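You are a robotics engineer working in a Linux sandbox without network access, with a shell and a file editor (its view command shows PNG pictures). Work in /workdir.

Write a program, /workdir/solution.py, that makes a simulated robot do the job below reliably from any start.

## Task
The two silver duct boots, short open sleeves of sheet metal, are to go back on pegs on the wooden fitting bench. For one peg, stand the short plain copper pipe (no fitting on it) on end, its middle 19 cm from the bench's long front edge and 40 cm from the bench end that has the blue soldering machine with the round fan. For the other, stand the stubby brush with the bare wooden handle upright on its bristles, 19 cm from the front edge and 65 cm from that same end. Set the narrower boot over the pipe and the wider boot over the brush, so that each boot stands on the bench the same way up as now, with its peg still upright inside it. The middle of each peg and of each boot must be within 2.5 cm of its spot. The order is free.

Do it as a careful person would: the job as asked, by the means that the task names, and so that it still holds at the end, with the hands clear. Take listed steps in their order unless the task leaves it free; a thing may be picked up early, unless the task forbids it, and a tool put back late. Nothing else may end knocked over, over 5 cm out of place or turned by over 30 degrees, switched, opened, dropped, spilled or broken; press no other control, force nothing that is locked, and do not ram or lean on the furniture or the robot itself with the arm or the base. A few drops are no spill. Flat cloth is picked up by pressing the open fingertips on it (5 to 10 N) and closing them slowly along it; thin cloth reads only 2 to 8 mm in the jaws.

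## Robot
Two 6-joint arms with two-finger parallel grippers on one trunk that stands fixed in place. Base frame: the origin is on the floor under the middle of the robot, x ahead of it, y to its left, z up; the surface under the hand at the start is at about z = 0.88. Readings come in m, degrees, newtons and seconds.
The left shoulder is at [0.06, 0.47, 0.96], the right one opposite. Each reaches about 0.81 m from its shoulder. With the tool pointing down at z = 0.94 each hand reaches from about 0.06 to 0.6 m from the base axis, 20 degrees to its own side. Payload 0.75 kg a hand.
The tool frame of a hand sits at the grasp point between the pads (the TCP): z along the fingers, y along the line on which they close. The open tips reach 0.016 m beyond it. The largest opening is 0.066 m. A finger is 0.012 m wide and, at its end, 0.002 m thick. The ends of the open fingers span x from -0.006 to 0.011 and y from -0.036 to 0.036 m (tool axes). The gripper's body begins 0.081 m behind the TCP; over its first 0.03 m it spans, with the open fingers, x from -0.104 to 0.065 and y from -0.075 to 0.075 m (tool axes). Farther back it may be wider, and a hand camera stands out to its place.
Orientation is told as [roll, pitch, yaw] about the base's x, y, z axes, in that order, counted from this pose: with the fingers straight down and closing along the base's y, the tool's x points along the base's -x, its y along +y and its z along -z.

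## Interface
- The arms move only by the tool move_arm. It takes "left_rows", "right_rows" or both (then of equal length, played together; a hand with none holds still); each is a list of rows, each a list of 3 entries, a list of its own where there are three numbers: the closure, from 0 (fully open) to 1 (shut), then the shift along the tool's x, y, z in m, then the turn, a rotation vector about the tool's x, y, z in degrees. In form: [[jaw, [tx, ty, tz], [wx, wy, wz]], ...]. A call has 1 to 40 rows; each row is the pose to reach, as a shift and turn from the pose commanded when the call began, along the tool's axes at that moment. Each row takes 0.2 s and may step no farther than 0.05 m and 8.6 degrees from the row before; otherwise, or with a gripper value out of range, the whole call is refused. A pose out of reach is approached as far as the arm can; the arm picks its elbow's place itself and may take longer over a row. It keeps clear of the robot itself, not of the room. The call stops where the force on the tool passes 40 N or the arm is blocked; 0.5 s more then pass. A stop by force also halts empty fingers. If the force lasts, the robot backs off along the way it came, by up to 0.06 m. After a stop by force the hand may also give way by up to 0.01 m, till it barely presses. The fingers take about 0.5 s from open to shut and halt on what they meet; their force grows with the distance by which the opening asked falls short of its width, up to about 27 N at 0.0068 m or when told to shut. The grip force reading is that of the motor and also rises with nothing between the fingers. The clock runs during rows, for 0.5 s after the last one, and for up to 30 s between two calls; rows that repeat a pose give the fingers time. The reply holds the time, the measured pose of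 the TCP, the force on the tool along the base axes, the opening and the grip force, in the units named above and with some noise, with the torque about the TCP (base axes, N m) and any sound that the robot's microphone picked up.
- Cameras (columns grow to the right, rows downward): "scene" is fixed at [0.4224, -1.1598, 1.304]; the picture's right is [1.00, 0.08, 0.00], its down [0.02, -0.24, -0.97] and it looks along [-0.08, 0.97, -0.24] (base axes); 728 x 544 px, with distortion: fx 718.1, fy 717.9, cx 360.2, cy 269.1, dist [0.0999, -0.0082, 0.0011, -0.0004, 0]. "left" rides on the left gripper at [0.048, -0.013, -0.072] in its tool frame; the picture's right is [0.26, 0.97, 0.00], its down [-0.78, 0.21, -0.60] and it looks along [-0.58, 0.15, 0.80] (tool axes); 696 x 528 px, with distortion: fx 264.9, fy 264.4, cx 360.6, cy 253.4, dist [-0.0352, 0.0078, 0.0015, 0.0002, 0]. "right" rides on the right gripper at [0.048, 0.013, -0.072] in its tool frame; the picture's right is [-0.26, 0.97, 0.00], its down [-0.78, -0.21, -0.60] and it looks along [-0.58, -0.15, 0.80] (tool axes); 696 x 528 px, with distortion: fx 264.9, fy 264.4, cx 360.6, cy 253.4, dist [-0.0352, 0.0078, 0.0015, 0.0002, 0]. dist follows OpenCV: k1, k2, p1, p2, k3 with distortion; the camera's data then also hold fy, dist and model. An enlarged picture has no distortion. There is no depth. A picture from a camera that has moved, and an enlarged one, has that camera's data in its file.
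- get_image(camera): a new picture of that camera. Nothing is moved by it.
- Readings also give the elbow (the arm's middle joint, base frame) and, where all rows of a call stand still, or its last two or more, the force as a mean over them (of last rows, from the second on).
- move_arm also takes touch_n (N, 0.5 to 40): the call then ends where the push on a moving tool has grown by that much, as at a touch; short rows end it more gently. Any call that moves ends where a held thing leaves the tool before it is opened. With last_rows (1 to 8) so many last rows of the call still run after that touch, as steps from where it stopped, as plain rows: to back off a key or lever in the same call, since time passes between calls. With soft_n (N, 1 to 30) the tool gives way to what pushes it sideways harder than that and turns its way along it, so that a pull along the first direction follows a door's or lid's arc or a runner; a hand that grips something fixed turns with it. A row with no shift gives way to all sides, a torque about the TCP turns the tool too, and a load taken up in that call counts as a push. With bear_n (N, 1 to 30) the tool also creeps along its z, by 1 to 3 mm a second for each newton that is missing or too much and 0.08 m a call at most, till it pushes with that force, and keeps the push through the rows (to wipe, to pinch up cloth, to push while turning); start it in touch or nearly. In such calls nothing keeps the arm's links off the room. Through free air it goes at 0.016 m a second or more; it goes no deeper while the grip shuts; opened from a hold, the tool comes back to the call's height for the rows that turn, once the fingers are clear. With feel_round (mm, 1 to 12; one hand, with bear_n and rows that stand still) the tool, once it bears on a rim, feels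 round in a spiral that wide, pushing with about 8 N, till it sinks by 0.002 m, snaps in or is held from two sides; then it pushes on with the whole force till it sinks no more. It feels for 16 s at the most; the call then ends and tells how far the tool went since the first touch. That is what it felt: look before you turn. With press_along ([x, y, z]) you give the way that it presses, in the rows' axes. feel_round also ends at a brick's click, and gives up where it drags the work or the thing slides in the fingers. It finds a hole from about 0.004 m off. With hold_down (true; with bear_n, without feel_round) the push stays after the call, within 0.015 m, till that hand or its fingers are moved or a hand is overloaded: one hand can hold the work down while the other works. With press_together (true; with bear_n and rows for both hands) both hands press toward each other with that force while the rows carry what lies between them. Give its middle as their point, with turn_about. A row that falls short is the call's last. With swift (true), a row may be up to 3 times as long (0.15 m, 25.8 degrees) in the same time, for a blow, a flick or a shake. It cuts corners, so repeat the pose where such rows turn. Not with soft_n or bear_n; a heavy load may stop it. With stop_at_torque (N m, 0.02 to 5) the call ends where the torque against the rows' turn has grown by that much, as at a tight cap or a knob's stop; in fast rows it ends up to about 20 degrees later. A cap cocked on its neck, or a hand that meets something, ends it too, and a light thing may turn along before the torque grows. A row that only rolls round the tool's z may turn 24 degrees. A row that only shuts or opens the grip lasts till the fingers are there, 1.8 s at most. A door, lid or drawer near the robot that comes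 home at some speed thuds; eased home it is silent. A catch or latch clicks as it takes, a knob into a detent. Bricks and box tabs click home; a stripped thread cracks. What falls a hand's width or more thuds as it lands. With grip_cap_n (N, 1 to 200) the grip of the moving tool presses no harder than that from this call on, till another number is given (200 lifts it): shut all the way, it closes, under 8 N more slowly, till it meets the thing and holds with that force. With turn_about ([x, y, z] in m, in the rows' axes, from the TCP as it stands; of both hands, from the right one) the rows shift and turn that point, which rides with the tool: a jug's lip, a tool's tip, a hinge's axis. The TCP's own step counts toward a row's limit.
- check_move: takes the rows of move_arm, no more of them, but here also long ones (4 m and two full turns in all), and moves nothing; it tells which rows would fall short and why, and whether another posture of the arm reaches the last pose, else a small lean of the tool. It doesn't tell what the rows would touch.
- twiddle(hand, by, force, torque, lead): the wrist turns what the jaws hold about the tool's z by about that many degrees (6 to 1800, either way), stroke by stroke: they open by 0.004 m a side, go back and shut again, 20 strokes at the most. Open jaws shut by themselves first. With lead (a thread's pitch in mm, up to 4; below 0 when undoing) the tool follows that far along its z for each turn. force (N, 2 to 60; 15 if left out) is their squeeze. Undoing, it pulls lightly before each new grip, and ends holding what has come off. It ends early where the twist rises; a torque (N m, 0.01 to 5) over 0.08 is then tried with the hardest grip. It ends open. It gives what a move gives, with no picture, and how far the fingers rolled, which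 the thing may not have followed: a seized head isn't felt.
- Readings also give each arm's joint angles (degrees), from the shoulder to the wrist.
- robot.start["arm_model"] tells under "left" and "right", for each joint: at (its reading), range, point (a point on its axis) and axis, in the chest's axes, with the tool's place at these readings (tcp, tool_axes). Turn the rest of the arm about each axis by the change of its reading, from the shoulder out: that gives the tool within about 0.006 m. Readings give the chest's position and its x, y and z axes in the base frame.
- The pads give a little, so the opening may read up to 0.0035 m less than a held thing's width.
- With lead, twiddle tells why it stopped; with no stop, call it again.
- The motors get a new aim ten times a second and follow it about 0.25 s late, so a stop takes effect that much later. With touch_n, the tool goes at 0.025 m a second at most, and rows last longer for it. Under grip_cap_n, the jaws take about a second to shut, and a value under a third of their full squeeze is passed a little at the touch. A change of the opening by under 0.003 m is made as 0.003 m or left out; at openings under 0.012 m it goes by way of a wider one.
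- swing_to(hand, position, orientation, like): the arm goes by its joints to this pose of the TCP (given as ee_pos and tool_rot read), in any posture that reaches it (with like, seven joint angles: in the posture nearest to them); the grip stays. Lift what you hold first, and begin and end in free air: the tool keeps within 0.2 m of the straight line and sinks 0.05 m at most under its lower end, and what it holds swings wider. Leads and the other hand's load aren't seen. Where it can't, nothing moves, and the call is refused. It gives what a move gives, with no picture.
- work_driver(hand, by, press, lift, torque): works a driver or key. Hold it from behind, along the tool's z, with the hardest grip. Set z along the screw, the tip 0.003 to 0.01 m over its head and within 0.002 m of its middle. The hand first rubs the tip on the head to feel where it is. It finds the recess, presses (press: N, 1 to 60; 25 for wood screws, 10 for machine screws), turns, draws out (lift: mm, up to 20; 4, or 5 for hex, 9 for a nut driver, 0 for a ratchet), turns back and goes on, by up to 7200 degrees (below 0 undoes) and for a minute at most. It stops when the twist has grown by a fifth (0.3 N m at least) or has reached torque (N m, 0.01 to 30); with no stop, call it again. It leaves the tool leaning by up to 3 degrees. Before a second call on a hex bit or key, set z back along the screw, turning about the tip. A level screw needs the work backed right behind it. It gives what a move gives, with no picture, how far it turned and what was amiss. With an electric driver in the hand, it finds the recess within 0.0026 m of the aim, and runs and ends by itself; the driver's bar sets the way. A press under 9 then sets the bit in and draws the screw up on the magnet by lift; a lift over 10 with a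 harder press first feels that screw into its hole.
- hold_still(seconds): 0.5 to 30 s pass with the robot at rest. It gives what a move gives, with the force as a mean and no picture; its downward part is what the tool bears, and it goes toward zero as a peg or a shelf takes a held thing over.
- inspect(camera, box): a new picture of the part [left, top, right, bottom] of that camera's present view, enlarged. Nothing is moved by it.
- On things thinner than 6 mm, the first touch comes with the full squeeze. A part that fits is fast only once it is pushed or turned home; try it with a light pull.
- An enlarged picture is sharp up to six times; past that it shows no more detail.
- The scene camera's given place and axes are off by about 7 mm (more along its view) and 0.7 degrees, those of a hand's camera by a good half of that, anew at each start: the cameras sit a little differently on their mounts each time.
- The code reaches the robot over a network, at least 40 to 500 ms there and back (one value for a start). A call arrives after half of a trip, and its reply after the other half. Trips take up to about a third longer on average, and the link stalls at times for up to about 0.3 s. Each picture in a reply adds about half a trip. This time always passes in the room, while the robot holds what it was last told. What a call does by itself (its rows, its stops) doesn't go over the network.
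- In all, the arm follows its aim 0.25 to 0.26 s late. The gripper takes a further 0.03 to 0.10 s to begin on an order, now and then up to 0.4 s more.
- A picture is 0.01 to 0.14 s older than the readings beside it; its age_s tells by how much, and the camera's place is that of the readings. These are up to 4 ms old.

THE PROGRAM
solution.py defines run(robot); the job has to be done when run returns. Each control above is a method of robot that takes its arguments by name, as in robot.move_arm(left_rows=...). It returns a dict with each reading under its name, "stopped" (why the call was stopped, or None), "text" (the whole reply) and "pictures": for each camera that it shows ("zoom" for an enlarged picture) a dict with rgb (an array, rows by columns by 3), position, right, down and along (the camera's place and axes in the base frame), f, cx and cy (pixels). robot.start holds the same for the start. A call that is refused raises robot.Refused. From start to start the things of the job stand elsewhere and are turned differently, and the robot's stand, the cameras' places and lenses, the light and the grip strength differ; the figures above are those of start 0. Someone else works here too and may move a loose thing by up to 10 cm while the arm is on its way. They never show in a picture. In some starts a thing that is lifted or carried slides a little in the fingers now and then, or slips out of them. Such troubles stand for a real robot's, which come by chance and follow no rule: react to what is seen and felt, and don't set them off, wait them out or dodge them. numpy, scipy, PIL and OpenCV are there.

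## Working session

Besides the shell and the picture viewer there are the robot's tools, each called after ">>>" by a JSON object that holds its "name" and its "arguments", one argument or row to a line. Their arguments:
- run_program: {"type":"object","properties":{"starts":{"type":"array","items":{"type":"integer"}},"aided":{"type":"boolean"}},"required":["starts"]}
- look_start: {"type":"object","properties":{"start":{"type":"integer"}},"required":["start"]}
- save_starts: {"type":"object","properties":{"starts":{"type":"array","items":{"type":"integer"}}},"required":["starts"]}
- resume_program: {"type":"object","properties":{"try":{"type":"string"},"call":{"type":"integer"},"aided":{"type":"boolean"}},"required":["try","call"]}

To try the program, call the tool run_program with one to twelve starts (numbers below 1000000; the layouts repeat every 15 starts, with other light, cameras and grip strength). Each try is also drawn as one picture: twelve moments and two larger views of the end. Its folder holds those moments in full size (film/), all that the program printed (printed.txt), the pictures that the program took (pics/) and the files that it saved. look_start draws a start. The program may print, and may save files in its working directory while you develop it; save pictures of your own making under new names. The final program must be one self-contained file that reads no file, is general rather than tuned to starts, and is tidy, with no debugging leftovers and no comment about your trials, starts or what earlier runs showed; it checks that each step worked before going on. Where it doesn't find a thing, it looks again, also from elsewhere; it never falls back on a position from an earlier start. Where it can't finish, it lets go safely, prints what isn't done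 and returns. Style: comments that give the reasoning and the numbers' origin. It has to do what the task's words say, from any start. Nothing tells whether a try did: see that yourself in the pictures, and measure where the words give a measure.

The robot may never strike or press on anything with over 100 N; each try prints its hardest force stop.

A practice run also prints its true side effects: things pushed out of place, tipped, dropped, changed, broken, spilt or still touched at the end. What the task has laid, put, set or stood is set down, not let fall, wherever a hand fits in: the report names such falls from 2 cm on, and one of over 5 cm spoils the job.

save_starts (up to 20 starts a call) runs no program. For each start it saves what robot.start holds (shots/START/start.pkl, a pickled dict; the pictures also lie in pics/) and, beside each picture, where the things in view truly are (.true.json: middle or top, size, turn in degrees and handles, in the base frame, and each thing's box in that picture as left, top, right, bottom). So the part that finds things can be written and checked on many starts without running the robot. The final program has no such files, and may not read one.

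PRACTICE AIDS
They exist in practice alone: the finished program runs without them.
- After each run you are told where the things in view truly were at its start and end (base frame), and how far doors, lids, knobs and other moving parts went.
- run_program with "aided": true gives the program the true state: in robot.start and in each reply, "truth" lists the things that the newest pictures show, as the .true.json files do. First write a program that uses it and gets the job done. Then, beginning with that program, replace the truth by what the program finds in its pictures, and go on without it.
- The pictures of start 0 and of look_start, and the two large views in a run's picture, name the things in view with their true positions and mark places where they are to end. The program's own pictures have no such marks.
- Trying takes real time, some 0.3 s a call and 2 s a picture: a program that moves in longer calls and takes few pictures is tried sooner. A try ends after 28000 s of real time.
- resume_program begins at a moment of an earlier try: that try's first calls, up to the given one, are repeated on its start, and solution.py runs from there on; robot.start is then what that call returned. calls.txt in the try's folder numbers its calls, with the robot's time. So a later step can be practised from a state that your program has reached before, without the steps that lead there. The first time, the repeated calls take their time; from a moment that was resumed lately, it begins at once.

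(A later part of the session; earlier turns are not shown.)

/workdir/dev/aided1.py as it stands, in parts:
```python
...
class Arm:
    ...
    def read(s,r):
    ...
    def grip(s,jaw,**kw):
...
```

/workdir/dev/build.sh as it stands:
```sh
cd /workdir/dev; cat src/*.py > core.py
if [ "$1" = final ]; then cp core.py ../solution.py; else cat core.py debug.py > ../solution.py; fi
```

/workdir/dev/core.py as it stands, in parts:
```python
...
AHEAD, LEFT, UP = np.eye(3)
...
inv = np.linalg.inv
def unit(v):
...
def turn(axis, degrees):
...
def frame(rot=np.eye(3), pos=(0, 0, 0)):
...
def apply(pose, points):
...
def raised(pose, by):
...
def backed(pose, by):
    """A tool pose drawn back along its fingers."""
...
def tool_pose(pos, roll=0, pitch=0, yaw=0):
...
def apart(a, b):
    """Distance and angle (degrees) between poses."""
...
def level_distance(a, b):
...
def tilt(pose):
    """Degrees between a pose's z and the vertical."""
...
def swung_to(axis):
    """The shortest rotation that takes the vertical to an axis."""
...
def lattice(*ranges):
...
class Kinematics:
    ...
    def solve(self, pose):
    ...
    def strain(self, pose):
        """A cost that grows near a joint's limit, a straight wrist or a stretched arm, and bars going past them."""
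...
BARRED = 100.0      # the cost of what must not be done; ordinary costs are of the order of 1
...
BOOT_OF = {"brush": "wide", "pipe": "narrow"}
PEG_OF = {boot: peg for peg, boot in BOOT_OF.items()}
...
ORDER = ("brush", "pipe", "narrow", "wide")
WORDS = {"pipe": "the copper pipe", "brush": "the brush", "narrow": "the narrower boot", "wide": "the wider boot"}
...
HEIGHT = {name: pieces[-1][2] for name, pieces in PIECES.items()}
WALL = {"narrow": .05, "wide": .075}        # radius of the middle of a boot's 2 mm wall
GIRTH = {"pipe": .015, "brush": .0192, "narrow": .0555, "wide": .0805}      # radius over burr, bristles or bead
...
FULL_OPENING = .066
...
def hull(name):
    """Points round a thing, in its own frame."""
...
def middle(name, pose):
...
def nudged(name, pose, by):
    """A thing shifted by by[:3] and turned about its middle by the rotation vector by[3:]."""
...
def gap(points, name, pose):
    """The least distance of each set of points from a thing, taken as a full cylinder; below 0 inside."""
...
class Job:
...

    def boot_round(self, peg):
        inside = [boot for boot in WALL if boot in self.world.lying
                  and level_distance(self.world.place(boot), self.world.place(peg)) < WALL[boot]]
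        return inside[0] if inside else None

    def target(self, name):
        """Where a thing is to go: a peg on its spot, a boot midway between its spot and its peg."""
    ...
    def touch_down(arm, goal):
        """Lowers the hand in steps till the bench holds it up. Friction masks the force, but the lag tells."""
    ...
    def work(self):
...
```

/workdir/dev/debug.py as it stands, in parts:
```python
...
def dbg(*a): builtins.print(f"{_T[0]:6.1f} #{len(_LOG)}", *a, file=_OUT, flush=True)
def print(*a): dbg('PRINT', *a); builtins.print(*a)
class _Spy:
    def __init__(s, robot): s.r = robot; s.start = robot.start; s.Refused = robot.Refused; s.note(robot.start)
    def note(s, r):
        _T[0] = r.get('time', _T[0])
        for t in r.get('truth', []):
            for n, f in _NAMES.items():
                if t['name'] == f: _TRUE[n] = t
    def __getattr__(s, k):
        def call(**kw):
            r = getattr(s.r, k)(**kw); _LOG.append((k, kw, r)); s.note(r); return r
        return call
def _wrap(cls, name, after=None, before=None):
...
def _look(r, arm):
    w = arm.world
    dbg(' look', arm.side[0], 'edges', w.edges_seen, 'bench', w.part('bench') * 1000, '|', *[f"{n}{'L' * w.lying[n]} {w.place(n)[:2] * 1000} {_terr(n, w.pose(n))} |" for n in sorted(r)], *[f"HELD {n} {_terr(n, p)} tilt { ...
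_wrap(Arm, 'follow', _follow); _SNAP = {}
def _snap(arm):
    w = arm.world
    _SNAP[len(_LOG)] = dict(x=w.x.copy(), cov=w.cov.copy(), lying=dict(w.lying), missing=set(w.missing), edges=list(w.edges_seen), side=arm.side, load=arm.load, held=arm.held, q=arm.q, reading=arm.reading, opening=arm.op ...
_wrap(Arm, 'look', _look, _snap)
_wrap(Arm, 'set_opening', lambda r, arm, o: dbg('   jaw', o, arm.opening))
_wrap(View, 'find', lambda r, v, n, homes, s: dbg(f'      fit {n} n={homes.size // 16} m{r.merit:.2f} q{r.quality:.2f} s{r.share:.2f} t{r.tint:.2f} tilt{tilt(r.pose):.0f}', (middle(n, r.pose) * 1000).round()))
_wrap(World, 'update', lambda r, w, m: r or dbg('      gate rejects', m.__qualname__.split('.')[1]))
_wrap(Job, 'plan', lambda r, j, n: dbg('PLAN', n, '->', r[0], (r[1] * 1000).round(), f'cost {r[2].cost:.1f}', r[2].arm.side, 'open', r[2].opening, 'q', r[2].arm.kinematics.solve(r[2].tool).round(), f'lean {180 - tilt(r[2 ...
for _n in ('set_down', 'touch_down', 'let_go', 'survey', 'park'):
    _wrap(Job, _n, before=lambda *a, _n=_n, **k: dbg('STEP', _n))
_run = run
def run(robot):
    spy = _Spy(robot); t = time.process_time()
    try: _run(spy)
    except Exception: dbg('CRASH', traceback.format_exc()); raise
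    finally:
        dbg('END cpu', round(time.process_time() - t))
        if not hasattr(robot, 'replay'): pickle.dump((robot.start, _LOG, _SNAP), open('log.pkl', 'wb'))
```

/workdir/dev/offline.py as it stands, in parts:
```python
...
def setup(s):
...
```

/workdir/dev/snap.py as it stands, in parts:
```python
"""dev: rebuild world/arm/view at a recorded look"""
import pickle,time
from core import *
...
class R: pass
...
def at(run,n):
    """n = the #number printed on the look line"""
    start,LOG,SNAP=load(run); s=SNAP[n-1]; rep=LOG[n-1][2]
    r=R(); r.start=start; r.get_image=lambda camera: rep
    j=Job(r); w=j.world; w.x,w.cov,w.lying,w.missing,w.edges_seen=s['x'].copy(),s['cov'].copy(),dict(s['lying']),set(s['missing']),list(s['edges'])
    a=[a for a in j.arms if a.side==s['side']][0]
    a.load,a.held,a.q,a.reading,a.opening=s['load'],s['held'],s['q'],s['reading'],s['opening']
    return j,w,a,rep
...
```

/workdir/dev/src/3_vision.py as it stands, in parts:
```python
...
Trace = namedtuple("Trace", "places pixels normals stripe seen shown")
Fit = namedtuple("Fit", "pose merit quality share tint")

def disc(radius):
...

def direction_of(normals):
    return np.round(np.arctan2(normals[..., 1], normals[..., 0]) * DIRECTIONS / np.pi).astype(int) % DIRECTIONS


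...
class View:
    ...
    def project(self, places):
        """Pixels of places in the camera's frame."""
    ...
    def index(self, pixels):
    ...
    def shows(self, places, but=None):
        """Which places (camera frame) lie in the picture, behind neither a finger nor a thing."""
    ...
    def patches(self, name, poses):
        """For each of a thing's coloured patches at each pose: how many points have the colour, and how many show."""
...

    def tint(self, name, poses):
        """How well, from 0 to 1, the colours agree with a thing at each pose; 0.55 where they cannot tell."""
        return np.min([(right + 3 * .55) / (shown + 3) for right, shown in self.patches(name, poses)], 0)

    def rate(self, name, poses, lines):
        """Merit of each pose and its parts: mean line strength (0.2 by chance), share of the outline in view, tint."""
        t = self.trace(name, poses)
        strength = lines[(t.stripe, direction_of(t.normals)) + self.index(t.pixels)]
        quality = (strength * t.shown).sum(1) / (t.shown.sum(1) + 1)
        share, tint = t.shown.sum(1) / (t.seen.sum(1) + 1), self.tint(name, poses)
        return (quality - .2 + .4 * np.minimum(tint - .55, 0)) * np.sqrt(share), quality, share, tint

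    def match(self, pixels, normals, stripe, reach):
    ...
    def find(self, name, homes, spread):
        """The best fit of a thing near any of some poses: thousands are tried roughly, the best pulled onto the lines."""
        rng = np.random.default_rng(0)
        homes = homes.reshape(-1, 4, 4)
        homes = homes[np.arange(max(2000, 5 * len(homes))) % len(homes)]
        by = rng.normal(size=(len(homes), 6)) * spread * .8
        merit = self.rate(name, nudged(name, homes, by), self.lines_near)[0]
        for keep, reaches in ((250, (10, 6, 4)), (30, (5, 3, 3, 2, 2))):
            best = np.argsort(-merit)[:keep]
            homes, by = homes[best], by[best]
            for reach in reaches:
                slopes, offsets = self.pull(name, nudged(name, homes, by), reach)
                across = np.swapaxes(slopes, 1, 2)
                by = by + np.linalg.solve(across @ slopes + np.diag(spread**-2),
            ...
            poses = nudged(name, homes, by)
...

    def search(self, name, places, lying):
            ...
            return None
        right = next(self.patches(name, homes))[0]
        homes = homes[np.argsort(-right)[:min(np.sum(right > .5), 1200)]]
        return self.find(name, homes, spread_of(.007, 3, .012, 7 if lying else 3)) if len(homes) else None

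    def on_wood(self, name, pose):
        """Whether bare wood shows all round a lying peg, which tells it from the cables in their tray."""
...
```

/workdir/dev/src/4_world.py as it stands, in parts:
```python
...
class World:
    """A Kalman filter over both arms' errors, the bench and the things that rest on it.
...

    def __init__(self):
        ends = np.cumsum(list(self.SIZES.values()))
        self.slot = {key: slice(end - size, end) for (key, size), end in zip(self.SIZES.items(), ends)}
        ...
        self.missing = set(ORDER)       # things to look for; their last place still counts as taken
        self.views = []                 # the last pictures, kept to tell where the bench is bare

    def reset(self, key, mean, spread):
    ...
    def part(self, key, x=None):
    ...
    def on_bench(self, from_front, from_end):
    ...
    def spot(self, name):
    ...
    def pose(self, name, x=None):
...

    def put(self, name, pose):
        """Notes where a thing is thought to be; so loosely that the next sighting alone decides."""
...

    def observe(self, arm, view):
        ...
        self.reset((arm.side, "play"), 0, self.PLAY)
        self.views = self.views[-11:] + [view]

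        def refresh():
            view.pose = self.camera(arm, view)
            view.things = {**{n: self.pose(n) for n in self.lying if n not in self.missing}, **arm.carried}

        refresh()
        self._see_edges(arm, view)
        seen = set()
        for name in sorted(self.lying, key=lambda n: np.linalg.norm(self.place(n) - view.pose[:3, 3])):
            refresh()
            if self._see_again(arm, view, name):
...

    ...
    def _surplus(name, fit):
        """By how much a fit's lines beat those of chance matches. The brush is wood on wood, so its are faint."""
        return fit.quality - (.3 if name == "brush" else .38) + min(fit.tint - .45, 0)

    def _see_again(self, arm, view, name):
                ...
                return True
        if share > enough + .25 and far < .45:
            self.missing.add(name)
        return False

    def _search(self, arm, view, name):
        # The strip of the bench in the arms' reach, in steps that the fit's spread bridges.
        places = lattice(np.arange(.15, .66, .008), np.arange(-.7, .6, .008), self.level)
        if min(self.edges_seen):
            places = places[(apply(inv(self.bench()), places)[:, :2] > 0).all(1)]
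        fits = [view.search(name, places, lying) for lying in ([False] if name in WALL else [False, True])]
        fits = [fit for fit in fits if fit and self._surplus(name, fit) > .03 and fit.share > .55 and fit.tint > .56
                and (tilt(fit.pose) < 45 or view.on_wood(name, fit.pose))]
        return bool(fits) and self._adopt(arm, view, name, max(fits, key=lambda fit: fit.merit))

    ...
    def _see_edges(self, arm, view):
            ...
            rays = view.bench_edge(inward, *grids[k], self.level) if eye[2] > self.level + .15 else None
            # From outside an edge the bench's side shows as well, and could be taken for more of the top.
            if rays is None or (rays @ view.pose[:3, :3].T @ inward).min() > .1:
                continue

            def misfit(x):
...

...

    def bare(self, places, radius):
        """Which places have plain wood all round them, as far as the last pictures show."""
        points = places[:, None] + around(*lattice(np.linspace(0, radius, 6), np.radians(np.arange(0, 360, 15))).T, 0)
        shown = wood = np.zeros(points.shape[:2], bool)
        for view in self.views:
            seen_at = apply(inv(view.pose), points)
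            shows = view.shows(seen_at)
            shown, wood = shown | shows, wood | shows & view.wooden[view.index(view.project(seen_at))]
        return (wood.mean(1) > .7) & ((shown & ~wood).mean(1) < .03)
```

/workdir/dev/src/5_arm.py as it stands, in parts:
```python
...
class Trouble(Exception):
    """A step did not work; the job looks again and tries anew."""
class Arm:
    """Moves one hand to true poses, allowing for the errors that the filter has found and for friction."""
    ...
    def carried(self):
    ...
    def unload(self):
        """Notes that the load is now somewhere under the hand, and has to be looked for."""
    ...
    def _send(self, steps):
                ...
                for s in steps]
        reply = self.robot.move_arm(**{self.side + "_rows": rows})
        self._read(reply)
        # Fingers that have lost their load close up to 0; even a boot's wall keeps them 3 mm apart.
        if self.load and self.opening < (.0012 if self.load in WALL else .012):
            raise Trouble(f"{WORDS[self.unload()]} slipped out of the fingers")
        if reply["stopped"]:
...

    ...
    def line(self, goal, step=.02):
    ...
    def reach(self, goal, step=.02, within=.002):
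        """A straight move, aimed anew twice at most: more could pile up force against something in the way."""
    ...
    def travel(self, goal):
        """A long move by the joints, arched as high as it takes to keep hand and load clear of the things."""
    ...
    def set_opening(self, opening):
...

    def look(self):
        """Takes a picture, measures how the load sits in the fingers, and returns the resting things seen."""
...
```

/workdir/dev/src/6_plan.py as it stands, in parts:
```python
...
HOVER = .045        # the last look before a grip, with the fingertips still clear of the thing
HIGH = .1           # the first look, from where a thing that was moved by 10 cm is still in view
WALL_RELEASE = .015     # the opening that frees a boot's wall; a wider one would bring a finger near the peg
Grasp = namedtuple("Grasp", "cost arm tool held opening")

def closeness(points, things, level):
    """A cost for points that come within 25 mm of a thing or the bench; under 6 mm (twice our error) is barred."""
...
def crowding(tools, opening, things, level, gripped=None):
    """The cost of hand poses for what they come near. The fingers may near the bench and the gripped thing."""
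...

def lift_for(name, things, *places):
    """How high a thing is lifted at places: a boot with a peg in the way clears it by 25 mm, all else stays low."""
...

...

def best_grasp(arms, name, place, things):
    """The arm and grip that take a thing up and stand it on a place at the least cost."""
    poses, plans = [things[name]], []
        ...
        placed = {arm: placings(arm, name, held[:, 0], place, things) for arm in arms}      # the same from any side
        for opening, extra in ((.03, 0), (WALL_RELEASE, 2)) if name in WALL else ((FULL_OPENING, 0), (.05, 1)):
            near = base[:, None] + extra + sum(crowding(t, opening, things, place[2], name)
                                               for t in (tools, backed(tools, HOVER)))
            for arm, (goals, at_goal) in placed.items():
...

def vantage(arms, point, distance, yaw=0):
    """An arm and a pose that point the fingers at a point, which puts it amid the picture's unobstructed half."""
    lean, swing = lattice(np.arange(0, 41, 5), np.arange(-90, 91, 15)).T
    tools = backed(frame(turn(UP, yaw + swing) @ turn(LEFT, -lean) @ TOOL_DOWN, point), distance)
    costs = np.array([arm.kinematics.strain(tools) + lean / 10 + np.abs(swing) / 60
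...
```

View /tmp/s.png

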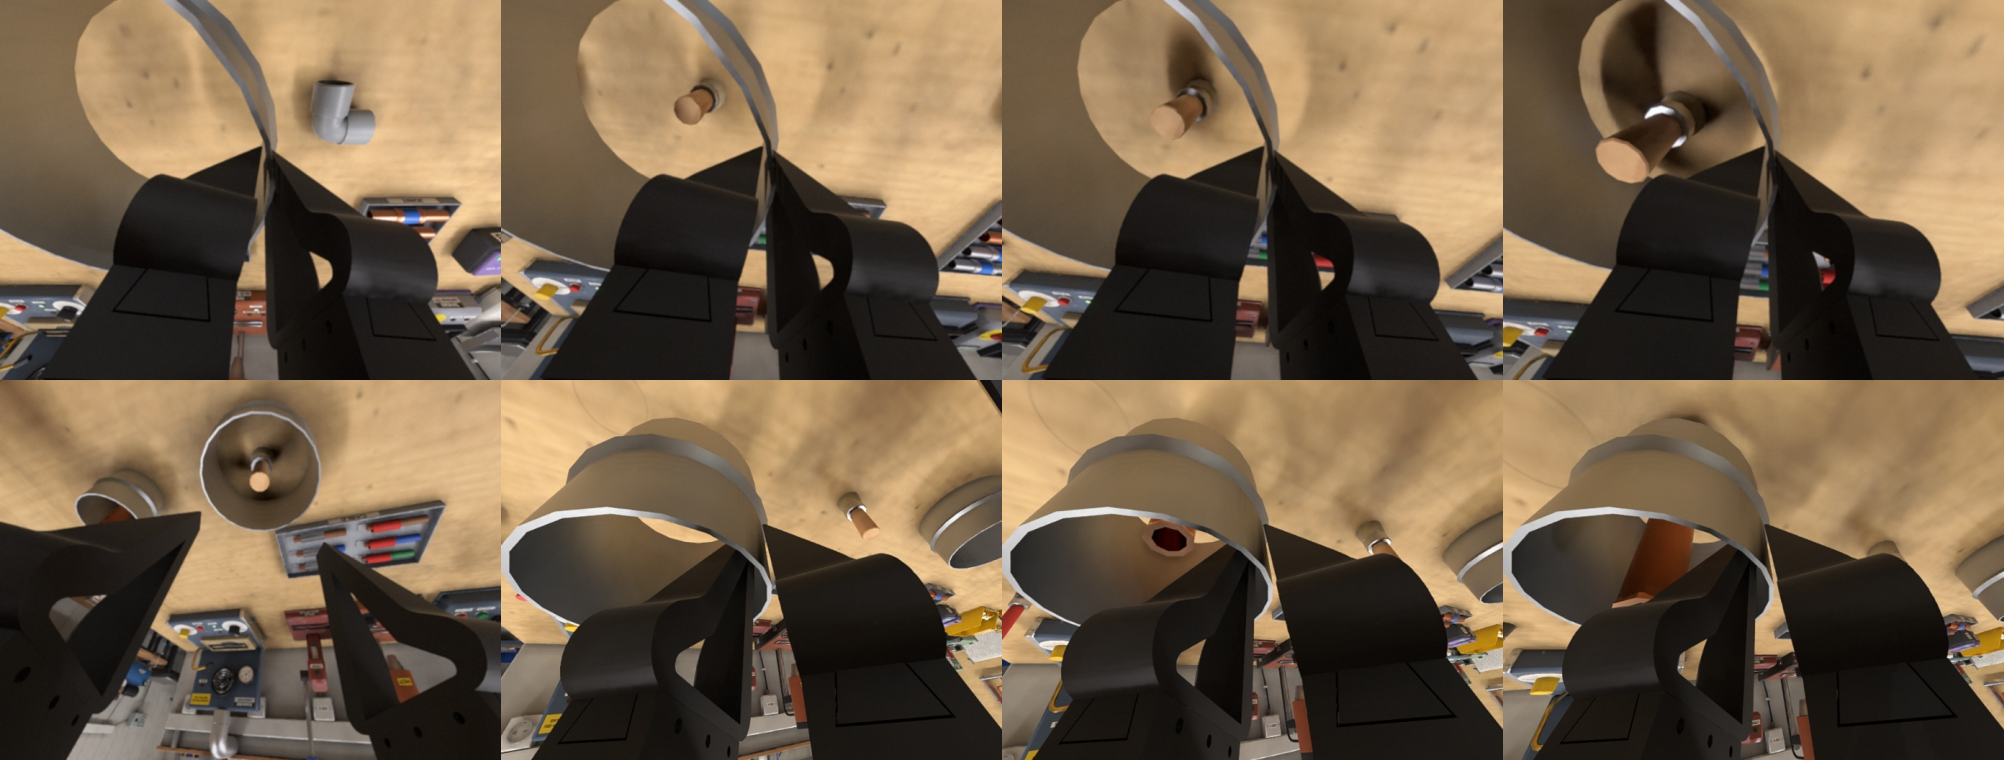

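```bash
cd /workdir/dev; cp -r src src_v1; python3 - <<'E'
import re
def sub(f,a,b,n=1):
    s=open('src/'+f).read(); assert s.count(a)>=1,(f,a); assert n!=1 or s.count(a)==1,(f,a,s.count(a)); open('src/'+f,'w').write(s.replace(a,b))
# ---- vision: tints per patch
sub('3_vision.py','Fit = namedtuple("Fit", "pose merit quality share tint")','Fit = namedtuple("Fit", "pose merit quality share tints")')
sub('3_vision.py','''    def tint(self, name, poses):
        """How well, from 0 to 1, the colours agree with a thing at each pose; 0.55 where they cannot tell."""
        return np.min([(right + 3 * .55) / (shown + 3) for right, shown in self.patches(name, poses)], 0)

''','')
sub('3_vision.py','''        """Merit of each pose and its parts: mean line strength (0.2 by chance), share of the outline in view, tint."""''',
'''        """The merit of each pose, and its parts.

        These are the mean line strength (0.2 by chance), the share of the outline that is in view, and how well
        the colour of each patch agrees (0 to 1; 0.55 where too little of it shows to tell).
        """''')
sub('3_vision.py','''        share, tint = t.shown.sum(1) / (t.seen.sum(1) + 1), self.tint(name, poses)
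        return (quality - .2 + .4 * np.minimum(tint - .55, 0)) * np.sqrt(share), quality, share, tint
''','''        share = t.shown.sum(1) / (t.seen.sum(1) + 1)
        tints = np.stack([(right + 3 * .55) / (shown + 3) for right, shown in self.patches(name, poses)], 1)
        return (quality - .2 + .4 * np.minimum(tints.min(1) - .55, 0)) * np.sqrt(share), quality, share, tints
''')
sub('3_vision.py','''        merit = self.rate(name, nudged(name, homes, by), self.lines_near)[0]
''','''        merit = np.concatenate([self.rate(name, batch, self.lines_near)[0] for batch in batches(nudged(name, homes, by))])
''')
sub('3_vision.py','''        right = next(self.patches(name, homes))[0]
''','''        right = np.concatenate([next(self.patches(name, batch))[0] for batch in batches(homes)])
''')
sub('3_vision.py','''def direction_of(normals):''','''def batches(poses):
    """Many poses are rated in parts, to keep the arrays small."""
    return np.array_split(poses, len(poses) // 500 + 1)


def direction_of(normals):''')
# ---- world
sub('4_world.py','''        self.views = []                 # the last pictures, kept to tell where the bench is bare
''','''        self.shown, self.wooden = np.zeros((2, len(self.XS), len(self.YS)), bool)      # cells ever seen, and as wood
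''')
sub('4_world.py','''
    def __init__(self):''','''    CELL = .008     # a grid on the bench's plane, over the strip in the arms' reach; a fit's spread bridges a cell
    XS, YS = np.arange(.15, .66, CELL), np.arange(-.7, .6, CELL)

    def __init__(self):''')
sub('4_world.py','''        self.views = self.views[-11:] + [view]
''','')
sub('4_world.py','''        refresh()
        return seen
''','''        refresh()
        cells = apply(inv(view.pose), lattice(self.XS, self.YS, self.level)).reshape(self.shown.shape + (3,))
        shown = view.shows(cells)
        self.shown |= shown
        self.wooden |= shown & view.wooden[view.index(view.project(cells))]
        return seen
''')
s=open('src/4_world.py').read(); i=s.index('    def bare(self')
open('src/4_world.py','w').write(s[:i]+'''    def bare(self, places, radius):
        """Which places have plain wood all round them, as far as the pictures have shown."""
        kernel = disc(int(radius / self.CELL))
        wood, other = (cv2.filter2D(np.float32(cells), -1, kernel / kernel.sum(), borderType=cv2.BORDER_CONSTANT)
                       for cells in (self.wooden, self.shown & ~self.wooden))
        cell = tuple(np.searchsorted(axis[:-1], places[:, k]) for k, axis in enumerate((self.XS, self.YS)))
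        return (wood[cell] > .7) & (other[cell] < .03)
''')
sub('4_world.py','''        # The strip of the bench in the arms' reach, in steps that the fit's spread bridges.
        places = lattice(np.arange(.15, .66, .008), np.arange(-.7, .6, .008), self.level)
''','''        places = lattice(self.XS, self.YS, self.level)
''')
sub('4_world.py','min(fit.tint - .45, 0)','min(fit.tints[0] - .45, 0)')
sub('4_world.py','''        if share > enough + .25 and far < .45:
''','''        if share > enough + .25 and far < .45 and (surplus < -.04 or surplus > .05 or fit.tints[0] < .6):
''')
sub('4_world.py','''        fits = [fit for fit in fits if fit and self._surplus(name, fit) > .03 and fit.share > .55 and fit.tint > .56
                and (tilt(fit.pose) < 45 or view.on_wood(name, fit.pose))]''','''        fits = [fit for fit in fits if fit and self._surplus(name, fit) > .03 and fit.share > .55
                and min(fit.tints) > .56 and (tilt(fit.pose) < 45 or view.on_wood(name, fit.pose))]''')
sub('4_world.py','''            # From outside an edge the bench's side shows as well, and could be taken for more of the top.
            if rays is None or (rays @ view.pose[:3, :3].T @ inward).min() > .1:
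                continue
''','''            if rays is None:
                continue
            # From outside an edge the bench's side shows as well, and could be taken for more of the top.
            sight = view.pose[:3, :3] @ rays.sum(0)
            if sight @ inward > -.05 * sight[2]:
                continue
''')
# ---- debug
s=open('debug.py').read()
s=s.replace("r = getattr(s.r, k)(**kw); _LOG.append((k, kw, r)); s.note(r); return r","r = getattr(s.r, k)(**kw); _LOG.append((k, kw, _slim(r))); s.note(r); return r")
s=s.replace("class _Spy:","def _slim(r): return {**r, 'pictures': {c: {k: v for k, v in p.items() if k != 'rgb'} for c, p in r.get('pictures', {}).items()}}\nclass _Spy:")
s=s.replace("if not hasattr(robot, 'replay'): pickle.dump((robot.start, _LOG, _SNAP)","pickle.dump((_slim(robot.start), _LOG, _SNAP)")
s=s.replace("t{r.tint:.2f}","t{r.tints[0]:.2f}/{r.tints[-1]:.2f}")
s=s.replace("dbg('END cpu', round(time.process_time() - t))","dbg('END cpu', round(time.process_time() - t), 'MB', __import__('resource').getrusage(0).ru_maxrss // 1000)")
s=s.replace("side=arm.side,","side=arm.side, shown=w.shown.copy(), wooden=w.wooden.copy(),")
open('debug.py','w').write(s)
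s=open('snap.py').read()
s=s.replace("    r=R(); r.start=start;","""    k=sum(e[0]=='get_image' for e in LOG[:n-1]); f=sorted(glob.glob(f'/workdir/runs/{run}/pics/*.png'))[3+k]
    rep={**rep,'pictures':{s['side']:{**rep['pictures'][s['side']],'rgb':cv2.imread(f)[...,::-1].copy()}}}
    r=R(); r.start=start;""").replace("import pickle,time","import pickle,time,glob").replace("    a=[a for","    w.shown,w.wooden=s['shown'].copy(),s['wooden'].copy()\n    a=[a for")
open('snap.py','w').write(s)
E
```

```text
(no output)
```

```bash
cd /workdir/dev; cat > src/7_job.py <<'E'

# ----------------------------------------------------------------------------------------------- the job

ALLOWED = .025      # from the task
GOOD = .019         # a thing seen farther off is moved again; the rest is kept for the error of seeing
CENTRED = .01       # asked of a peg at first, since its error carries over to its boot
# Openings that show a sound grip: the thing's thickness, less the 3.5 mm that the pads give, or more if it is askew.
WIDTHS = {"pipe": (.02, .033), "brush": (.017, .035), "narrow": (.0012, .011), "wide": (.0012, .011)}


class Job:
    def __init__(self, robot):
        self.world = World()
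        self.arms = [Arm(robot, side, self.world) for side in ("right", "left")]
        self.busy = list(self.arms)     # the arms that are out over the work
        self.moved = []                 # the names of the things set down so far
        self.failed = []                # the tool poses of grips that came to nothing

    def park(self, arm):
        """High, in front of its own shoulder: out of the other arm's way and clear of the work."""
        side = np.sign(arm.kinematics.shoulder[1])
        arm.jaw = 0.0
        arm.travel(tool_pose((.3, .42 * side, self.world.level + .28), yaw=-25 * side))

    def use(self, arm=None):
        for other in self.busy:
            if other is not arm:
                self.park(other)
        self.busy = [arm] if arm else []

    def survey(self, near=None):
        """Looks till the bench's edges and all four things are known: near a place first, then all over."""
        world = self.world

        def row(x, *ys):
            return [np.array([x, y, world.level]) for y in ys]

        # One picture covers 20 cm ahead by 60 cm across; the front row also shows the edges.
        views = [(place, 0) for place in row(.32, -.4) + row(.43, -.3) + row(.32, -.18, .1) + row(.43, .2)]
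        least = len(views) if near is None else 0
        views += [(place, yaw) for yaw in (25, -25) for place in row(.32, .35, -.05, -.5) + row(.5, -.35, 0, .3)]
        if near is not None:
            views = [(near, yaw) for yaw in (0, 50, -50)] + views
        for count, (place, yaw) in enumerate(views, 1):
            arm, tool = vantage(self.arms, place, yaw)
            self.use(arm)
            arm.jaw = 0.0
            arm.travel(tool)
            arm.look()
            if count >= least and min(world.edges_seen) >= 2 and not world.missing:
                return

    def confirm(self, name):
        """Looks afresh at a thing and at the peg in it, and searches for whatever is then unaccounted for."""
        self.world.missing |= {name} | {peg for peg in BOOT_OF if self.world.boot_round(peg) == name}
        self.survey(self.world.place(name))

    def in_place(self, name, within=GOOD):
        world = self.world
        if name in world.missing or world.lying.get(name, True):
            return False
        if name in WALL and not (self.in_place(PEG_OF[name], within) and world.boot_round(PEG_OF[name]) == name):
            return False
        return level_distance(world.place(name), world.spot(name)) < within

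    def undone(self):
        loose = [peg for peg in BOOT_OF if not self.world.boot_round(peg) and self.moved.count(peg) < 2]
        return [name for name in ORDER if not self.in_place(name, CENTRED if name in loose else GOOD)]

    def free_places(self, name, start):
        """Bare places about 8 cm apart, nearest first, with a hand's room round both spots and the other things."""
        world = self.world
        places = world.on_bench(np.arange(GIRTH[name] + .03, .3, .02), np.arange(GIRTH[name] + .03, 1, .02))
        room = [level_distance(places, world.spot(boot)) - GIRTH[boot] for boot in WALL]
        room += [gap(places[:, None] + .01 * UP, other, pose) for other, pose in world.things.items() if other != name]
        places = places[(np.min(room, 0) > GIRTH[name] + .07) & world.bare(places, GIRTH[name] + .015)]
        chosen = []
        for place in places[np.argsort(level_distance(places, start))]:
            if all(level_distance(place, other) > .075 for other in chosen):
                chosen.append(place)
        return chosen

    def plan(self, name):
        """The next move toward putting a thing in its place, as the thing to move, its goal and the grasp.

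        Where the direct move is cramped or out of reach, that thing or one in its way is first stood aside.
        """
        world, things = self.world, self.world.things

        def grasp(thing, goal, among=things):
            return best_grasp(self.arms, thing, goal, among, self.failed)

        def asides(thing):
            return [(thing, goal, grasp(thing, goal)) for goal in self.free_places(thing, world.place(thing))[:6]]

        if min(world.edges_seen) == 0:
            raise Trouble("could not find the bench's edges")
        plans = []
        for lost in world.missing:
            if lost not in BOOT_OF or not world.boot_round(lost) or world.boot_round(lost) in world.missing:
                raise Trouble(f"could not find {WORDS[lost]}")
            # A peg that has tipped against its boot fits no resting pose; it lies down once the boot is off.
            plans += [(move[2].cost, move) for move in asides(world.boot_round(lost))]
        if not world.missing:
            # A boot goes midway between its spot and its peg.
            place = (world.spot(name) + world.place(PEG_OF[name])) / 2 if name in WALL else world.spot(name)
            direct = grasp(name, place)
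            plans = [(direct.cost, (name, place, direct))]
            if direct.cost > DETOUR + 4:
                plans += [(DETOUR + move[2].cost + grasp(name, place, {**things, name: frame(pos=move[1])}).cost, move)
                          for move in asides(name)]
                for other in things.keys() - {name, PEG_OF.get(name)}:
                    then = grasp(name, place, {n: pose for n, pose in things.items() if n != other}).cost
                    if then + DETOUR < direct.cost:
                        plans += [(DETOUR + move[2].cost + then, move) for move in asides(other)]
        plans = [plan for plan in plans if plan[1][2].cost < BARRED]
        if not plans:
            raise Trouble(f"found no safe way to move {WORDS[name]}")
        return min(plans, key=lambda plan: plan[0])[1]

    def look_out(self, arm, planned):
        """Looks, and breaks off if a thing is no longer where the move was planned for. Returns the things seen."""
        seen = arm.look()
        for name in seen & planned.keys():
            if apart(self.world.pose(name), planned[name])[0] > .015:
                raise Trouble(f"{WORDS[name]} has been moved")
        return seen

    def take(self, name, grasp):
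        """Nears a thing in two stages with a look at each, grips it and checks the grip."""
        arm, world = grasp.arm, self.world
        planned = world.things

        def tool():
            return world.pose(name) @ inv(planned[name]) @ grasp.tool

        self.use(arm)
        arm.jaw = 0.0
        arm.travel(backed(tool(), HIGH))
        self.look_out(arm, planned)
        if name not in world.missing:
            arm.reach(backed(tool(), HOVER), within=.004)
        if name in world.missing or name not in self.look_out(arm, planned):
            raise Trouble(f"{WORDS[name]} is not where it was")
        arm.set_opening(grasp.opening)
        arm.line(backed(tool(), .015), step=.01)
        arm.reach(tool(), step=.005, within=.003)
        if apart(arm.pose, tool())[0] > .007:
            raise Trouble(f"the fingers did not get round {WORDS[name]}")
        held = inv(arm.pose) @ tool() @ grasp.held
        arm.set_opening(0)
        if not WIDTHS[name][0] < arm.opening < WIDTHS[name][1]:
            arm.set_opening(grasp.opening)
            raise Trouble(f"the grip on {WORDS[name]} failed")
        arm.load, arm.held = name, held
        del world.lying[name]

    def set_down(self, arm, place):
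        """Carries the load over a place and stands it there, minding how it sits in the fingers on the way down."""
        name, world = arm.load, self.world
        planned = world.things
        pegs = {peg for peg in pegs_under(name, planned, place)}
        foot = arm.carried[name][:3, 3]
        lift = lift_for(name, planned, foot, place)
        arm.line(raised(arm.pose, max(world.level + lift - foot[2], 0)), step=.012)
        self.look_out(arm, planned)
        tools, cost = placings(arm, name, arm.held, place, planned)
        cost += np.abs(arm.kinematics.solve(tools) - arm.q).max(-1) / 150
        if cost.min() >= BARRED:
            raise Trouble(f"there is no room to set {WORDS[name]} down")
        tool = tools[np.argmin(cost)]
        foot = (tool @ arm.held)[:3, 3]

        def upright(height):
            """The hand's pose, nearest to the planned one, that has the load upright at a height over the place."""
            rot = swung_to((tool @ arm.held)[:3, 2]).T @ tool[:3, :3]
            return frame(rot, foot + height * UP - rot @ arm.held[:3, 3])

        arm.travel(upright(lift))
        for height in (lift, .07, .015) if lift > .07 else (lift, .015):
            arm.reach(upright(height), step=.012, within=.004)
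            self.look_out(arm, planned)
            if pegs & world.missing:
                raise Trouble(f"the peg is gone from under {WORDS[name]}")
            far, angle = apart(arm.pose, upright(height))
            if far > .004 or angle > 2:
                arm.reach(upright(height), within=.004)
        arm.touch_down(upright(0))
        arm.look()
        if tilt(arm.carried[name]) > 6:     # the pipe would topple at 14 degrees
            raise Trouble(f"{WORDS[name]} does not stand straight")
        self.moved.append(name)
        arm.let_go()

    def recover(self, arm, place):
        """After trouble: stands what the hand still holds on its place or a free one, and brings the hand clear."""
        if arm.load:
            again = [place] if arm.load not in WALL or self.in_place(PEG_OF[arm.load]) else []
            for place in again + self.free_places(arm.load, arm.carried[arm.load][:3, 3])[:3]:
                if arm.load and attempt(self.set_down, arm, place):
                    return
        if arm.load:        # as it hangs, then, straight down
            lowest = apply(arm.carried[arm.load], hull(arm.load))[:, 2].min()
            attempt(arm.touch_down, raised(arm.pose, self.world.level - lowest))
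        attempt(arm.let_go if arm.load else arm.withdraw)

    def move(self, name, place, grasp):
        if not (attempt(self.take, name, grasp) and attempt(self.set_down, grasp.arm, place)):
            self.failed.append(grasp.tool)
            self.recover(grasp.arm, place)
        self.confirm(name)

    def step(self):
        """Makes the next move; once none is left, looks at both pairs again, since either may have been disturbed."""
        if self.world.missing or not min(self.world.edges_seen):
            self.survey()
        if self.undone():
            self.move(*self.plan(self.undone()[0]))
        if not self.undone():
            for boot in WALL:
                self.confirm(boot)


def attempt(action, *arguments):
    """Whether an action came off without trouble."""
    try:
        action(*arguments)
    except Trouble as trouble:
        print("Trouble:", trouble)
        return False
    return True


def run(robot):
    job = Job(robot)
    setbacks = 0
    for _ in range(16):         # four moves do the job if all goes well
        setbacks = 0 if attempt(job.step) else setbacks + 1
        if setbacks == 3 or not job.undone():
            break
    attempt(job.use)
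    for name in ORDER:
        if not job.in_place(name, ALLOWED):
            goal = f"over {WORDS[PEG_OF[name]]}" if name in WALL else "upright"
            print(f"Not done: {WORDS[name]} does not stand {goal} on its spot.")
E
python3 - <<'E'
def sub(f,a,b,n=1):
    s=open('src/'+f).read(); assert s.count(a)>=1,(f,a); assert n!=1 or s.count(a)==1,(f,a,s.count(a)); open('src/'+f,'w').write(s.replace(a,b))
sub('7_job.py','pegs = {peg for peg in pegs_under(name, planned, place)}','pegs = pegs_under(name, planned, place)')
sub('4_world.py','''    def put(self, name, pose):''','''    def boot_round(self, peg):
        """The boot that a peg was last known to be in, or None."""
        return next((boot for boot in WALL if {boot, peg} <= self.lying.keys()
                     and level_distance(self.place(boot), self.place(peg)) < WALL[boot]), None)

    def put(self, name, pose):''')
sub('4_world.py','''        for name in sorted(self.lying, key=lambda n: np.linalg.norm(self.place(n) - view.pose[:3, 3])):
''','''        # Near things tell most about the camera, so they come first; but a boot before the peg that it half hides.
        for name in sorted(self.lying, key=lambda n: np.linalg.norm(self.place(n) - view.pose[:3, 3]) - GIRTH[n]):
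''')
sub('5_arm.py','''        reply = self.robot.move_arm(**{self.side + "_rows": rows})
''','''        try:
            reply = self.robot.move_arm(**{self.side + "_rows": rows})
        except self.robot.Refused as refusal:
            raise Trouble(f"the {self.side} arm refused a move: {refusal}") from refusal
''')
sub('5_arm.py','''    def look(self):''','''    def touch_down(self, goal):
        """Lowers the load in steps till the bench holds the hand up. Friction masks the force, but the lag tells."""
        self.line(raised(goal, .005), step=.004)
        lag = 0
        for _ in range(8):
            before = self.pose[2, 3]
            self.line(raised(goal, before - .003 - goal[2, 3]))
            lag = max(0, lag + .002 - (before - self.pose[2, 3]))
            height = self.pose[2, 3] - goal[2, 3]
            if height < -.005 or lag > .0025 and height < .004:     # heights are seen to about 4 mm
                return
        raise Trouble(f"{WORDS[self.load]} does not come down on the bench")

    def let_go(self):
        self.set_opening(WALL_RELEASE if self.unload() in WALL else FULL_OPENING)
        self.withdraw()

    def withdraw(self):
        """Draws an empty hand out along its fingers, then up till it is 4 cm over the tallest thing."""
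        clear = self.world.level + .15
        if self.pose[2, 3] < clear:
            self.line(backed(raised(self.pose, .005), HOVER), step=.008)
            self.line(raised(self.pose, max(clear - self.pose[2, 3], .01)))

    def look(self):''')
sub('6_plan.py','''Grasp = namedtuple''','''DETOUR = 4          # the cost of one move more; about that of passing a thing at 7 mm twice
Grasp = namedtuple''')
s=open('src/6_plan.py').read(); i=s.index('def lift_for'); j=s.index('def best_grasp')
s=s[:i]+'''def pegs_under(name, things, place):
    """The pegs that a thing would stand round at a place."""
    return {peg for peg in BOOT_OF.keys() & things.keys()
            if name in WALL and level_distance(middle(peg, things[peg]), place) < GIRTH[name]}


def lift_for(name, things, *places):
    """How high a thing is lifted at places: a boot with a peg in the way clears it by 25 mm, all else stays low."""
    return .025 + max((HEIGHT[peg] for place in places for peg in pegs_under(name, things, place)), default=.02)


def placings(arm, name, held, place, things):
    """Tool poses that stand a held thing on a place, turned every 15 degrees, and their costs."""
    tools = frame(turn(UP, np.arange(0, 360, 15)), place) @ inv(held)[..., None, :, :]
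    if name == "narrow":        # 5 mm toward the hand, to make room between the peg and the finger inside
        tools[..., :2, 3] += .005 * unit(tools[..., :2, 3] - place[:2])
    goal, others = frame(pos=place), {n: pose for n, pose in things.items() if n != name}
    lift = lift_for(name, others, place)
    cost = sum(arm.kinematics.strain(t) for t in (tools, raised(tools, lift), backed(tools, HOVER)))
    cost += crowding(tools, WALL_RELEASE if name in WALL else FULL_OPENING, {**others, name: goal}, place[2], name)
    if name in WALL:            # its own peg belongs inside it
        others = {n: pose for n, pose in others.items()
                  if n != PEG_OF[name] or level_distance(middle(n, pose), place) > .025}
    return tools, cost + closeness(apply(goal, hull(name)), others, -1)


'''+s[j:]
open('src/6_plan.py','w').write(s)
sub('6_plan.py','def best_grasp(arms, name, place, things):\n    """The arm and grip that take a thing up and stand it on a place at the least cost."""','def best_grasp(arms, name, place, things, failed):\n    """The arm and grip that take a thing up and stand it on a place at the least cost; failed grips cost more."""')
sub('6_plan.py','''        for opening, extra in''','''        again = sum(2 * (far < .015) * (angle < 40) for far, angle in (apart(tools, tool) for tool in failed))
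        for opening, extra in''')
sub('6_plan.py','''near = base[:, None] + extra + sum(crowding(t, opening, things, place[2], name)
                                               for t in (tools, backed(tools, HOVER)))''','''near = base[:, None] + again + extra + sum(crowding(t, opening, things, place[2], name)
                                                       for t in (tools, backed(tools, HOVER)))''')
sub('6_plan.py','def vantage(arms, point, distance, yaw=0):','def vantage(arms, point, yaw):')
sub('6_plan.py','TOOL_DOWN, point), distance)','TOOL_DOWN, point), .26)')
s=open('debug.py').read()
s=s.replace("for _n in ('set_down', 'touch_down', 'let_go', 'survey', 'park'):\n    _wrap(Job, _n,","for _n in ('set_down', 'touch_down', 'let_go', 'survey', 'park', 'recover'):\n    _wrap(Job if hasattr(Job, _n) else Arm, _n,")
s=s.replace("'bench', w.part('bench') * 1000, '|',","'bench', w.part('bench') * 1000, '|', 'cam', (w.tool(arm) @ [.048, 0, -.072, 1])[:3] * 1000 // 1,")
open('debug.py','w').write(s)
E
sh build.sh; cat > t_plan.py <<'E'
from offline import *
import sys
for s in range(15):
    j,w=setup(s); w.missing=set(); w.edges_seen=[2,2]; out=[]; t=time.process_time()
    while j.undone() and len(out)<9:
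        n,p,g=j.plan(j.undone()[0]); out.append(f'{n}:{g.arm.side[0]}{g.cost:.1f}'+('' if level_distance(p,w.spot(n))<.02 else '*')); w.put(n,frame(pos=p))
    print(s,*out,round(time.process_time()-t))
E
python3 t_plan.py
```

```text
0 brush:l0.6 pipe:r2.2 narrow:r1.4 wide:l0.4 0
1 brush:l0.3 pipe:r0.9 narrow:r1.5 wide:l0.3 0
2 brush:l0.5 pipe:r0.9 narrow:r1.5 wide:l0.3 0
3 brush:r1.0 pipe:r1.4 narrow:r1.5 wide:l0.4 0
4 brush:l0.4 pipe:r0.9 narrow:r1.5 wide:l0.3 0
5 brush:r1.0 pipe:r1.3 narrow:r1.5 wide:l0.4 0
6 brush:l0.4 pipe:r1.9 narrow:r1.6 wide:l0.2 0
7 brush:l0.3 pipe:r0.9 narrow:r1.5 wide:l0.5 0
8 brush:l0.5 pipe:r2.5 narrow:r1.6 wide:l0.2 0
9 brush:r0.7 narrow:r0.1* pipe:r1.3 narrow:r1.5 wide:l0.8 2
10 brush:l0.3 pipe:r0.9 narrow:r1.5 wide:l0.2 0
11 brush:l0.6 pipe:r2.5 narrow:r1.5 wide:l0.4 0
12 brush:l0.6 pipe:r0.9 narrow:r1.5 wide:l0.2 0
13 brush:l0.4 pipe:r1.8 narrow:r1.5 wide:l0.4 0
14 brush:l0.3 pipe:r2.2 narrow:r1.4 wide:l0.3 0
```

>>> {"name": "run_program", "arguments": {
  "starts": [0,9,13,4,5,8],
  "aided": true
}}

```text
start 0: the program ran to its end; ended at 270 s after 143 calls; force stops 0; side effects: none; picture: runs/008_start0/film.png
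truly, at the start (base frame, m): rough pipe end middle [0.405, -0.18, 0.893], turned 90.0 degrees; fitting bench top [0.38, 0.7, 0.88], turned 90.0 degrees; paste brush middle [0.338, -0.098, 0.922], turned 1.0 degrees; hundred millimetre duct collar middle [0.489, -0.27, 0.925], turned 87.0 degrees; hundred and fifty millimetre duct collar middle [0.417, 0.247, 0.925], turned 121.0 degrees; lugged cable middle [0.605, 0.138, 0.891], turned -90.0 degrees; sleeved cable middle [0.605, 0.282, 0.891], turned -90.0 degrees; lugged cable middle [0.65, 0.138, 0.891], turned -90.0 degrees; cable tray middle [0.65, 0.21, 0.89], turned -90.0 degrees; forty millimetre plastic elbow middle [0.4, 0.48, 0.902], turned 90.0 degrees; sleeved cable middle [0.65, 0.282, 0.891], turned -90.0 degrees; lugged cable middle [0.695, 0.138, 0.891], turned -90.0 degrees; sleeved cable middle [0.695, 0.282, 0.891], turned -90.0 degrees
truly, at the end (base frame, m):

start 9: the program ran to its end; ended at 480 s after 251 calls; force stops 0; side effects: paste brush tipped; picture: runs/008_start9/film.png
truly, at the start (base frame, m): rough pipe end middle [0.405, -0.23, 0.893], turned 90.0 degrees; fitting bench top [0.38, 0.65, 0.88], turned 90.0 degrees; paste brush middle [0.357, -0.174, 0.922], turned 55.0 degrees; hundred millimetre duct collar middle [0.42, -0.332, 0.925], turned 126.0 degrees; hundred and fifty millimetre duct collar middle [0.389, 0.219, 0.925], turned -135.0 degrees; solder reel middle [0.65, -0.51, 0.9], turned 90.0 degrees; lugged cable middle [0.605, 0.088, 0.891], turned -90.0 degrees; sleeved cable middle [0.605, 0.232, 0.891], turned -90.0 degrees; forty millimetre plastic elbow middle [0.4, 0.43, 0.902], turned 90.0 degrees; lugged cable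 middle [0.65, 0.088, 0.891], turned -90.0 degrees; flux brush middle [0.76, -0.44, 0.92], turned 90.0 degrees; cable tray middle [0.65, 0.16, 0.89], turned -90.0 degrees
truly, at the end (base frame, m): 
Trouble: the wider boot does not come down on the bench
Trouble: the wider boot does not come down on the bench
Trouble: the wider boot does not stand straight
Trouble: found no safe way to move the brush
Trouble: found no safe way to move the brush
Trouble: found no safe way to move the brush
Not done: the brush does not stand upright on its spot.
Not done: the wider boot does not stand over the brush on its spot.

start 13: the program ran to its end; ended at 259 s after 143 calls; force stops 0; side effects: none; picture: runs/008_start13/film.png
truly, at the start (base frame, m): rough pipe end middle [0.405, -0.18, 0.893], turned 90.0 degrees; fitting bench top [0.38, 0.7, 0.88], turned 90.0 degrees; paste brush middle [0.359, -0.063, 0.922], turned 85.0 degrees; hundred millimetre duct collar middle [0.438, -0.375, 0.925], turned -22.0 degrees; hundred and fifty millimetre duct collar middle [0.351, 0.301, 0.925], turned 127.0 degrees; lugged cable middle [0.605, 0.138, 0.891], turned -90.0 degrees; lugged cable middle [0.65, 0.138, 0.891], turned -90.0 degrees; sleeved cable middle [0.605, 0.282, 0.891], turned -90.0 degrees; cable tray middle [0.65, 0.21, 0.89], turned -90.0 degrees; lugged cable middle [0.695, 0.138, 0.891], turned -90.0 degrees
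truly, at the end (base frame, m): 
Trouble: the brush does not stand straight

start 4: the program ran to its end; ended at 292 s after 152 calls; force stops 0; side effects: none; picture: runs/008_start4/film.png
truly, at the start (base frame, m): rough pipe end middle [0.355, -0.18, 0.893], turned 90.0 degrees; fitting bench top [0.33, 0.7, 0.88], turned 90.0 degrees; paste brush middle [0.33, -0.053, 0.922], turned 90.0 degrees; hundred millimetre duct collar middle [0.299, -0.311, 0.925], turned 46.0 degrees; hundred and fifty millimetre duct collar middle [0.304, 0.293, 0.925], turned -28.0 degrees; lugged cable middle [0.555, 0.138, 0.891], turned -90.0 degrees; lugged cable middle [0.6, 0.138, 0.891], turned -90.0 degrees; sleeved cable middle [0.555, 0.282, 0.891], turned -90.0 degrees; cable tray middle [0.6, 0.21, 0.89], turned -90.0 degrees; lugged cable middle [0.645, 0.138, 0.891], turned -90.0 degrees; sleeved cable middle [0.6, 0.282, 0.891], turned -90.0 degrees
truly, at the end (base frame, m): rough pipe end middle [0.392, -0.186, 0.935], turned 55.0 degrees; fitting bench top [0.33, 0.7, 0.88], turned 90.0 degrees; paste brush middle [0.385, 0.067, 0.922], turned 98.0 degrees; hundred millimetre duct collar middle [0.386, -0.182, 0.925], turned 49.0 degrees; hundred and fifty millimetre duct collar middle [0.392, 0.069, 0.925], turned -71.0 degrees; forty millimetre plastic elbow middle [0.35, 0.48, 0.902], turned 90.0 degrees; sleeved cable middle [0.555, 0.282, 0.891], turned -90.0 degrees; solder reel middle [0.6, -0.46, 0.9], turned 90.0 degrees; sleeved cable middle [0.6, 0.282, 0.891], turned -90.0 degrees
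Trouble: the fingers did not get round the brush

start 5: the program ran to its end; ended at 271 s after 148 calls; force stops 0; side effects: none; picture: runs/008_start5/film.png
truly, at the start (base frame, m): rough pipe end middle [0.405, -0.18, 0.893], turned 90.0 degrees; fitting bench top [0.38, 0.7, 0.88], turned 90.0 degrees; paste brush middle [0.389, -0.13, 0.922], turned 8.0 degrees; hundred millimetre duct collar middle [0.365, -0.366, 0.925], turned 26.0 degrees; hundred and fifty millimetre duct collar middle [0.387, 0.255, 0.925], turned 178.0 degrees; lugged cable middle [0.605, 0.138, 0.891], turned -90.0 degrees; lugged cable middle [0.65, 0.138, 0.891], turned -90.0 degrees; sleeved cable middle [0.605, 0.282, 0.891], turned -90.0 degrees; solder reel middle [0.65, -0.46, 0.9], turned 90.0 degrees; cable tray middle [0.65, 0.21, 0.89], turned -90.0 degrees; forty millimetre plastic elbow middle [0.4, 0.48, 0.902], turned 90.0 degrees
truly, at the end (base frame, m): rough pipe end middle [0.44, -0.181, 0.935], turned 29.0 degrees; fitting bench top [0.38, 0.7, 0.88], turned 90.0 degrees; paste brush middle [0.45, 0.069, 0.922], turned 37.0 degrees; hundred millimetre duct collar middle [0.432, -0.173, 0.925], turned 14.0 degrees; hundred and fifty millimetre duct collar middle [0.45, 0.067, 0.925], turned 126.0 degrees; forty millimetre plastic elbow middle [0.4, 0.48, 0.902], turned 90.0 degrees; sleeved cable middle [0.605, 0.282, 0.891], turned -90.0 degrees; solder reel middle [0.65, -0.46, 0.9], turned 90.0 degrees; press joint middle [0.581, 0.65, 0.898], turned -89.0 degrees
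Trouble: the copper pipe has been moved

start 8: the program ran to its end; ended at 338 s after 196 calls; force stops 0; side effects: none; picture: runs/008_start8/film.png
truly, at the start (base frame, m): rough pipe end middle [0.405, -0.13, 0.893], turned 90.0 degrees; fitting bench top [0.38, 0.75, 0.88], turned 90.0 degrees; paste brush middle [0.385, -0.021, 0.922], turned -149.0 degrees; hundred millimetre duct collar middle [0.371, -0.271, 0.925], turned 49.0 degrees; hundred and fifty millimetre duct collar middle [0.44, 0.296, 0.925], turned -76.0 degrees; lugged cable middle [0.605, 0.188, 0.891], turned -90.0 degrees; lugged cable middle [0.65, 0.188, 0.891], turned -90.0 degrees; sleeved cable middle [0.605, 0.332, 0.891], turned -90.0 degrees
truly, at the end (base frame, m): rough pipe end middle [0.441, -0.14, 0.935], turned -141.0 degrees; fitting bench top [0.38, 0.75, 0.88], turned 90.0 degrees; paste brush middle [0.441, 0.104, 0.922], turned -149.0 degrees; hundred millimetre duct collar middle [0.433, -0.138, 0.925], turned 68.0 degrees; hundred and fifty millimetre duct collar middle [0.451, 0.103, 0.925], turned -73.0 degrees; forty millimetre plastic elbow middle [0.4, 0.53, 0.902], turned 90.0 degrees; sleeved cable middle [0.605, 0.332, 0.891], turned -90.0 degrees; solder reel middle [0.65, -0.41, 0.9], turned 90.0 degrees
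Trouble: the wider boot does not come down on the bench
```

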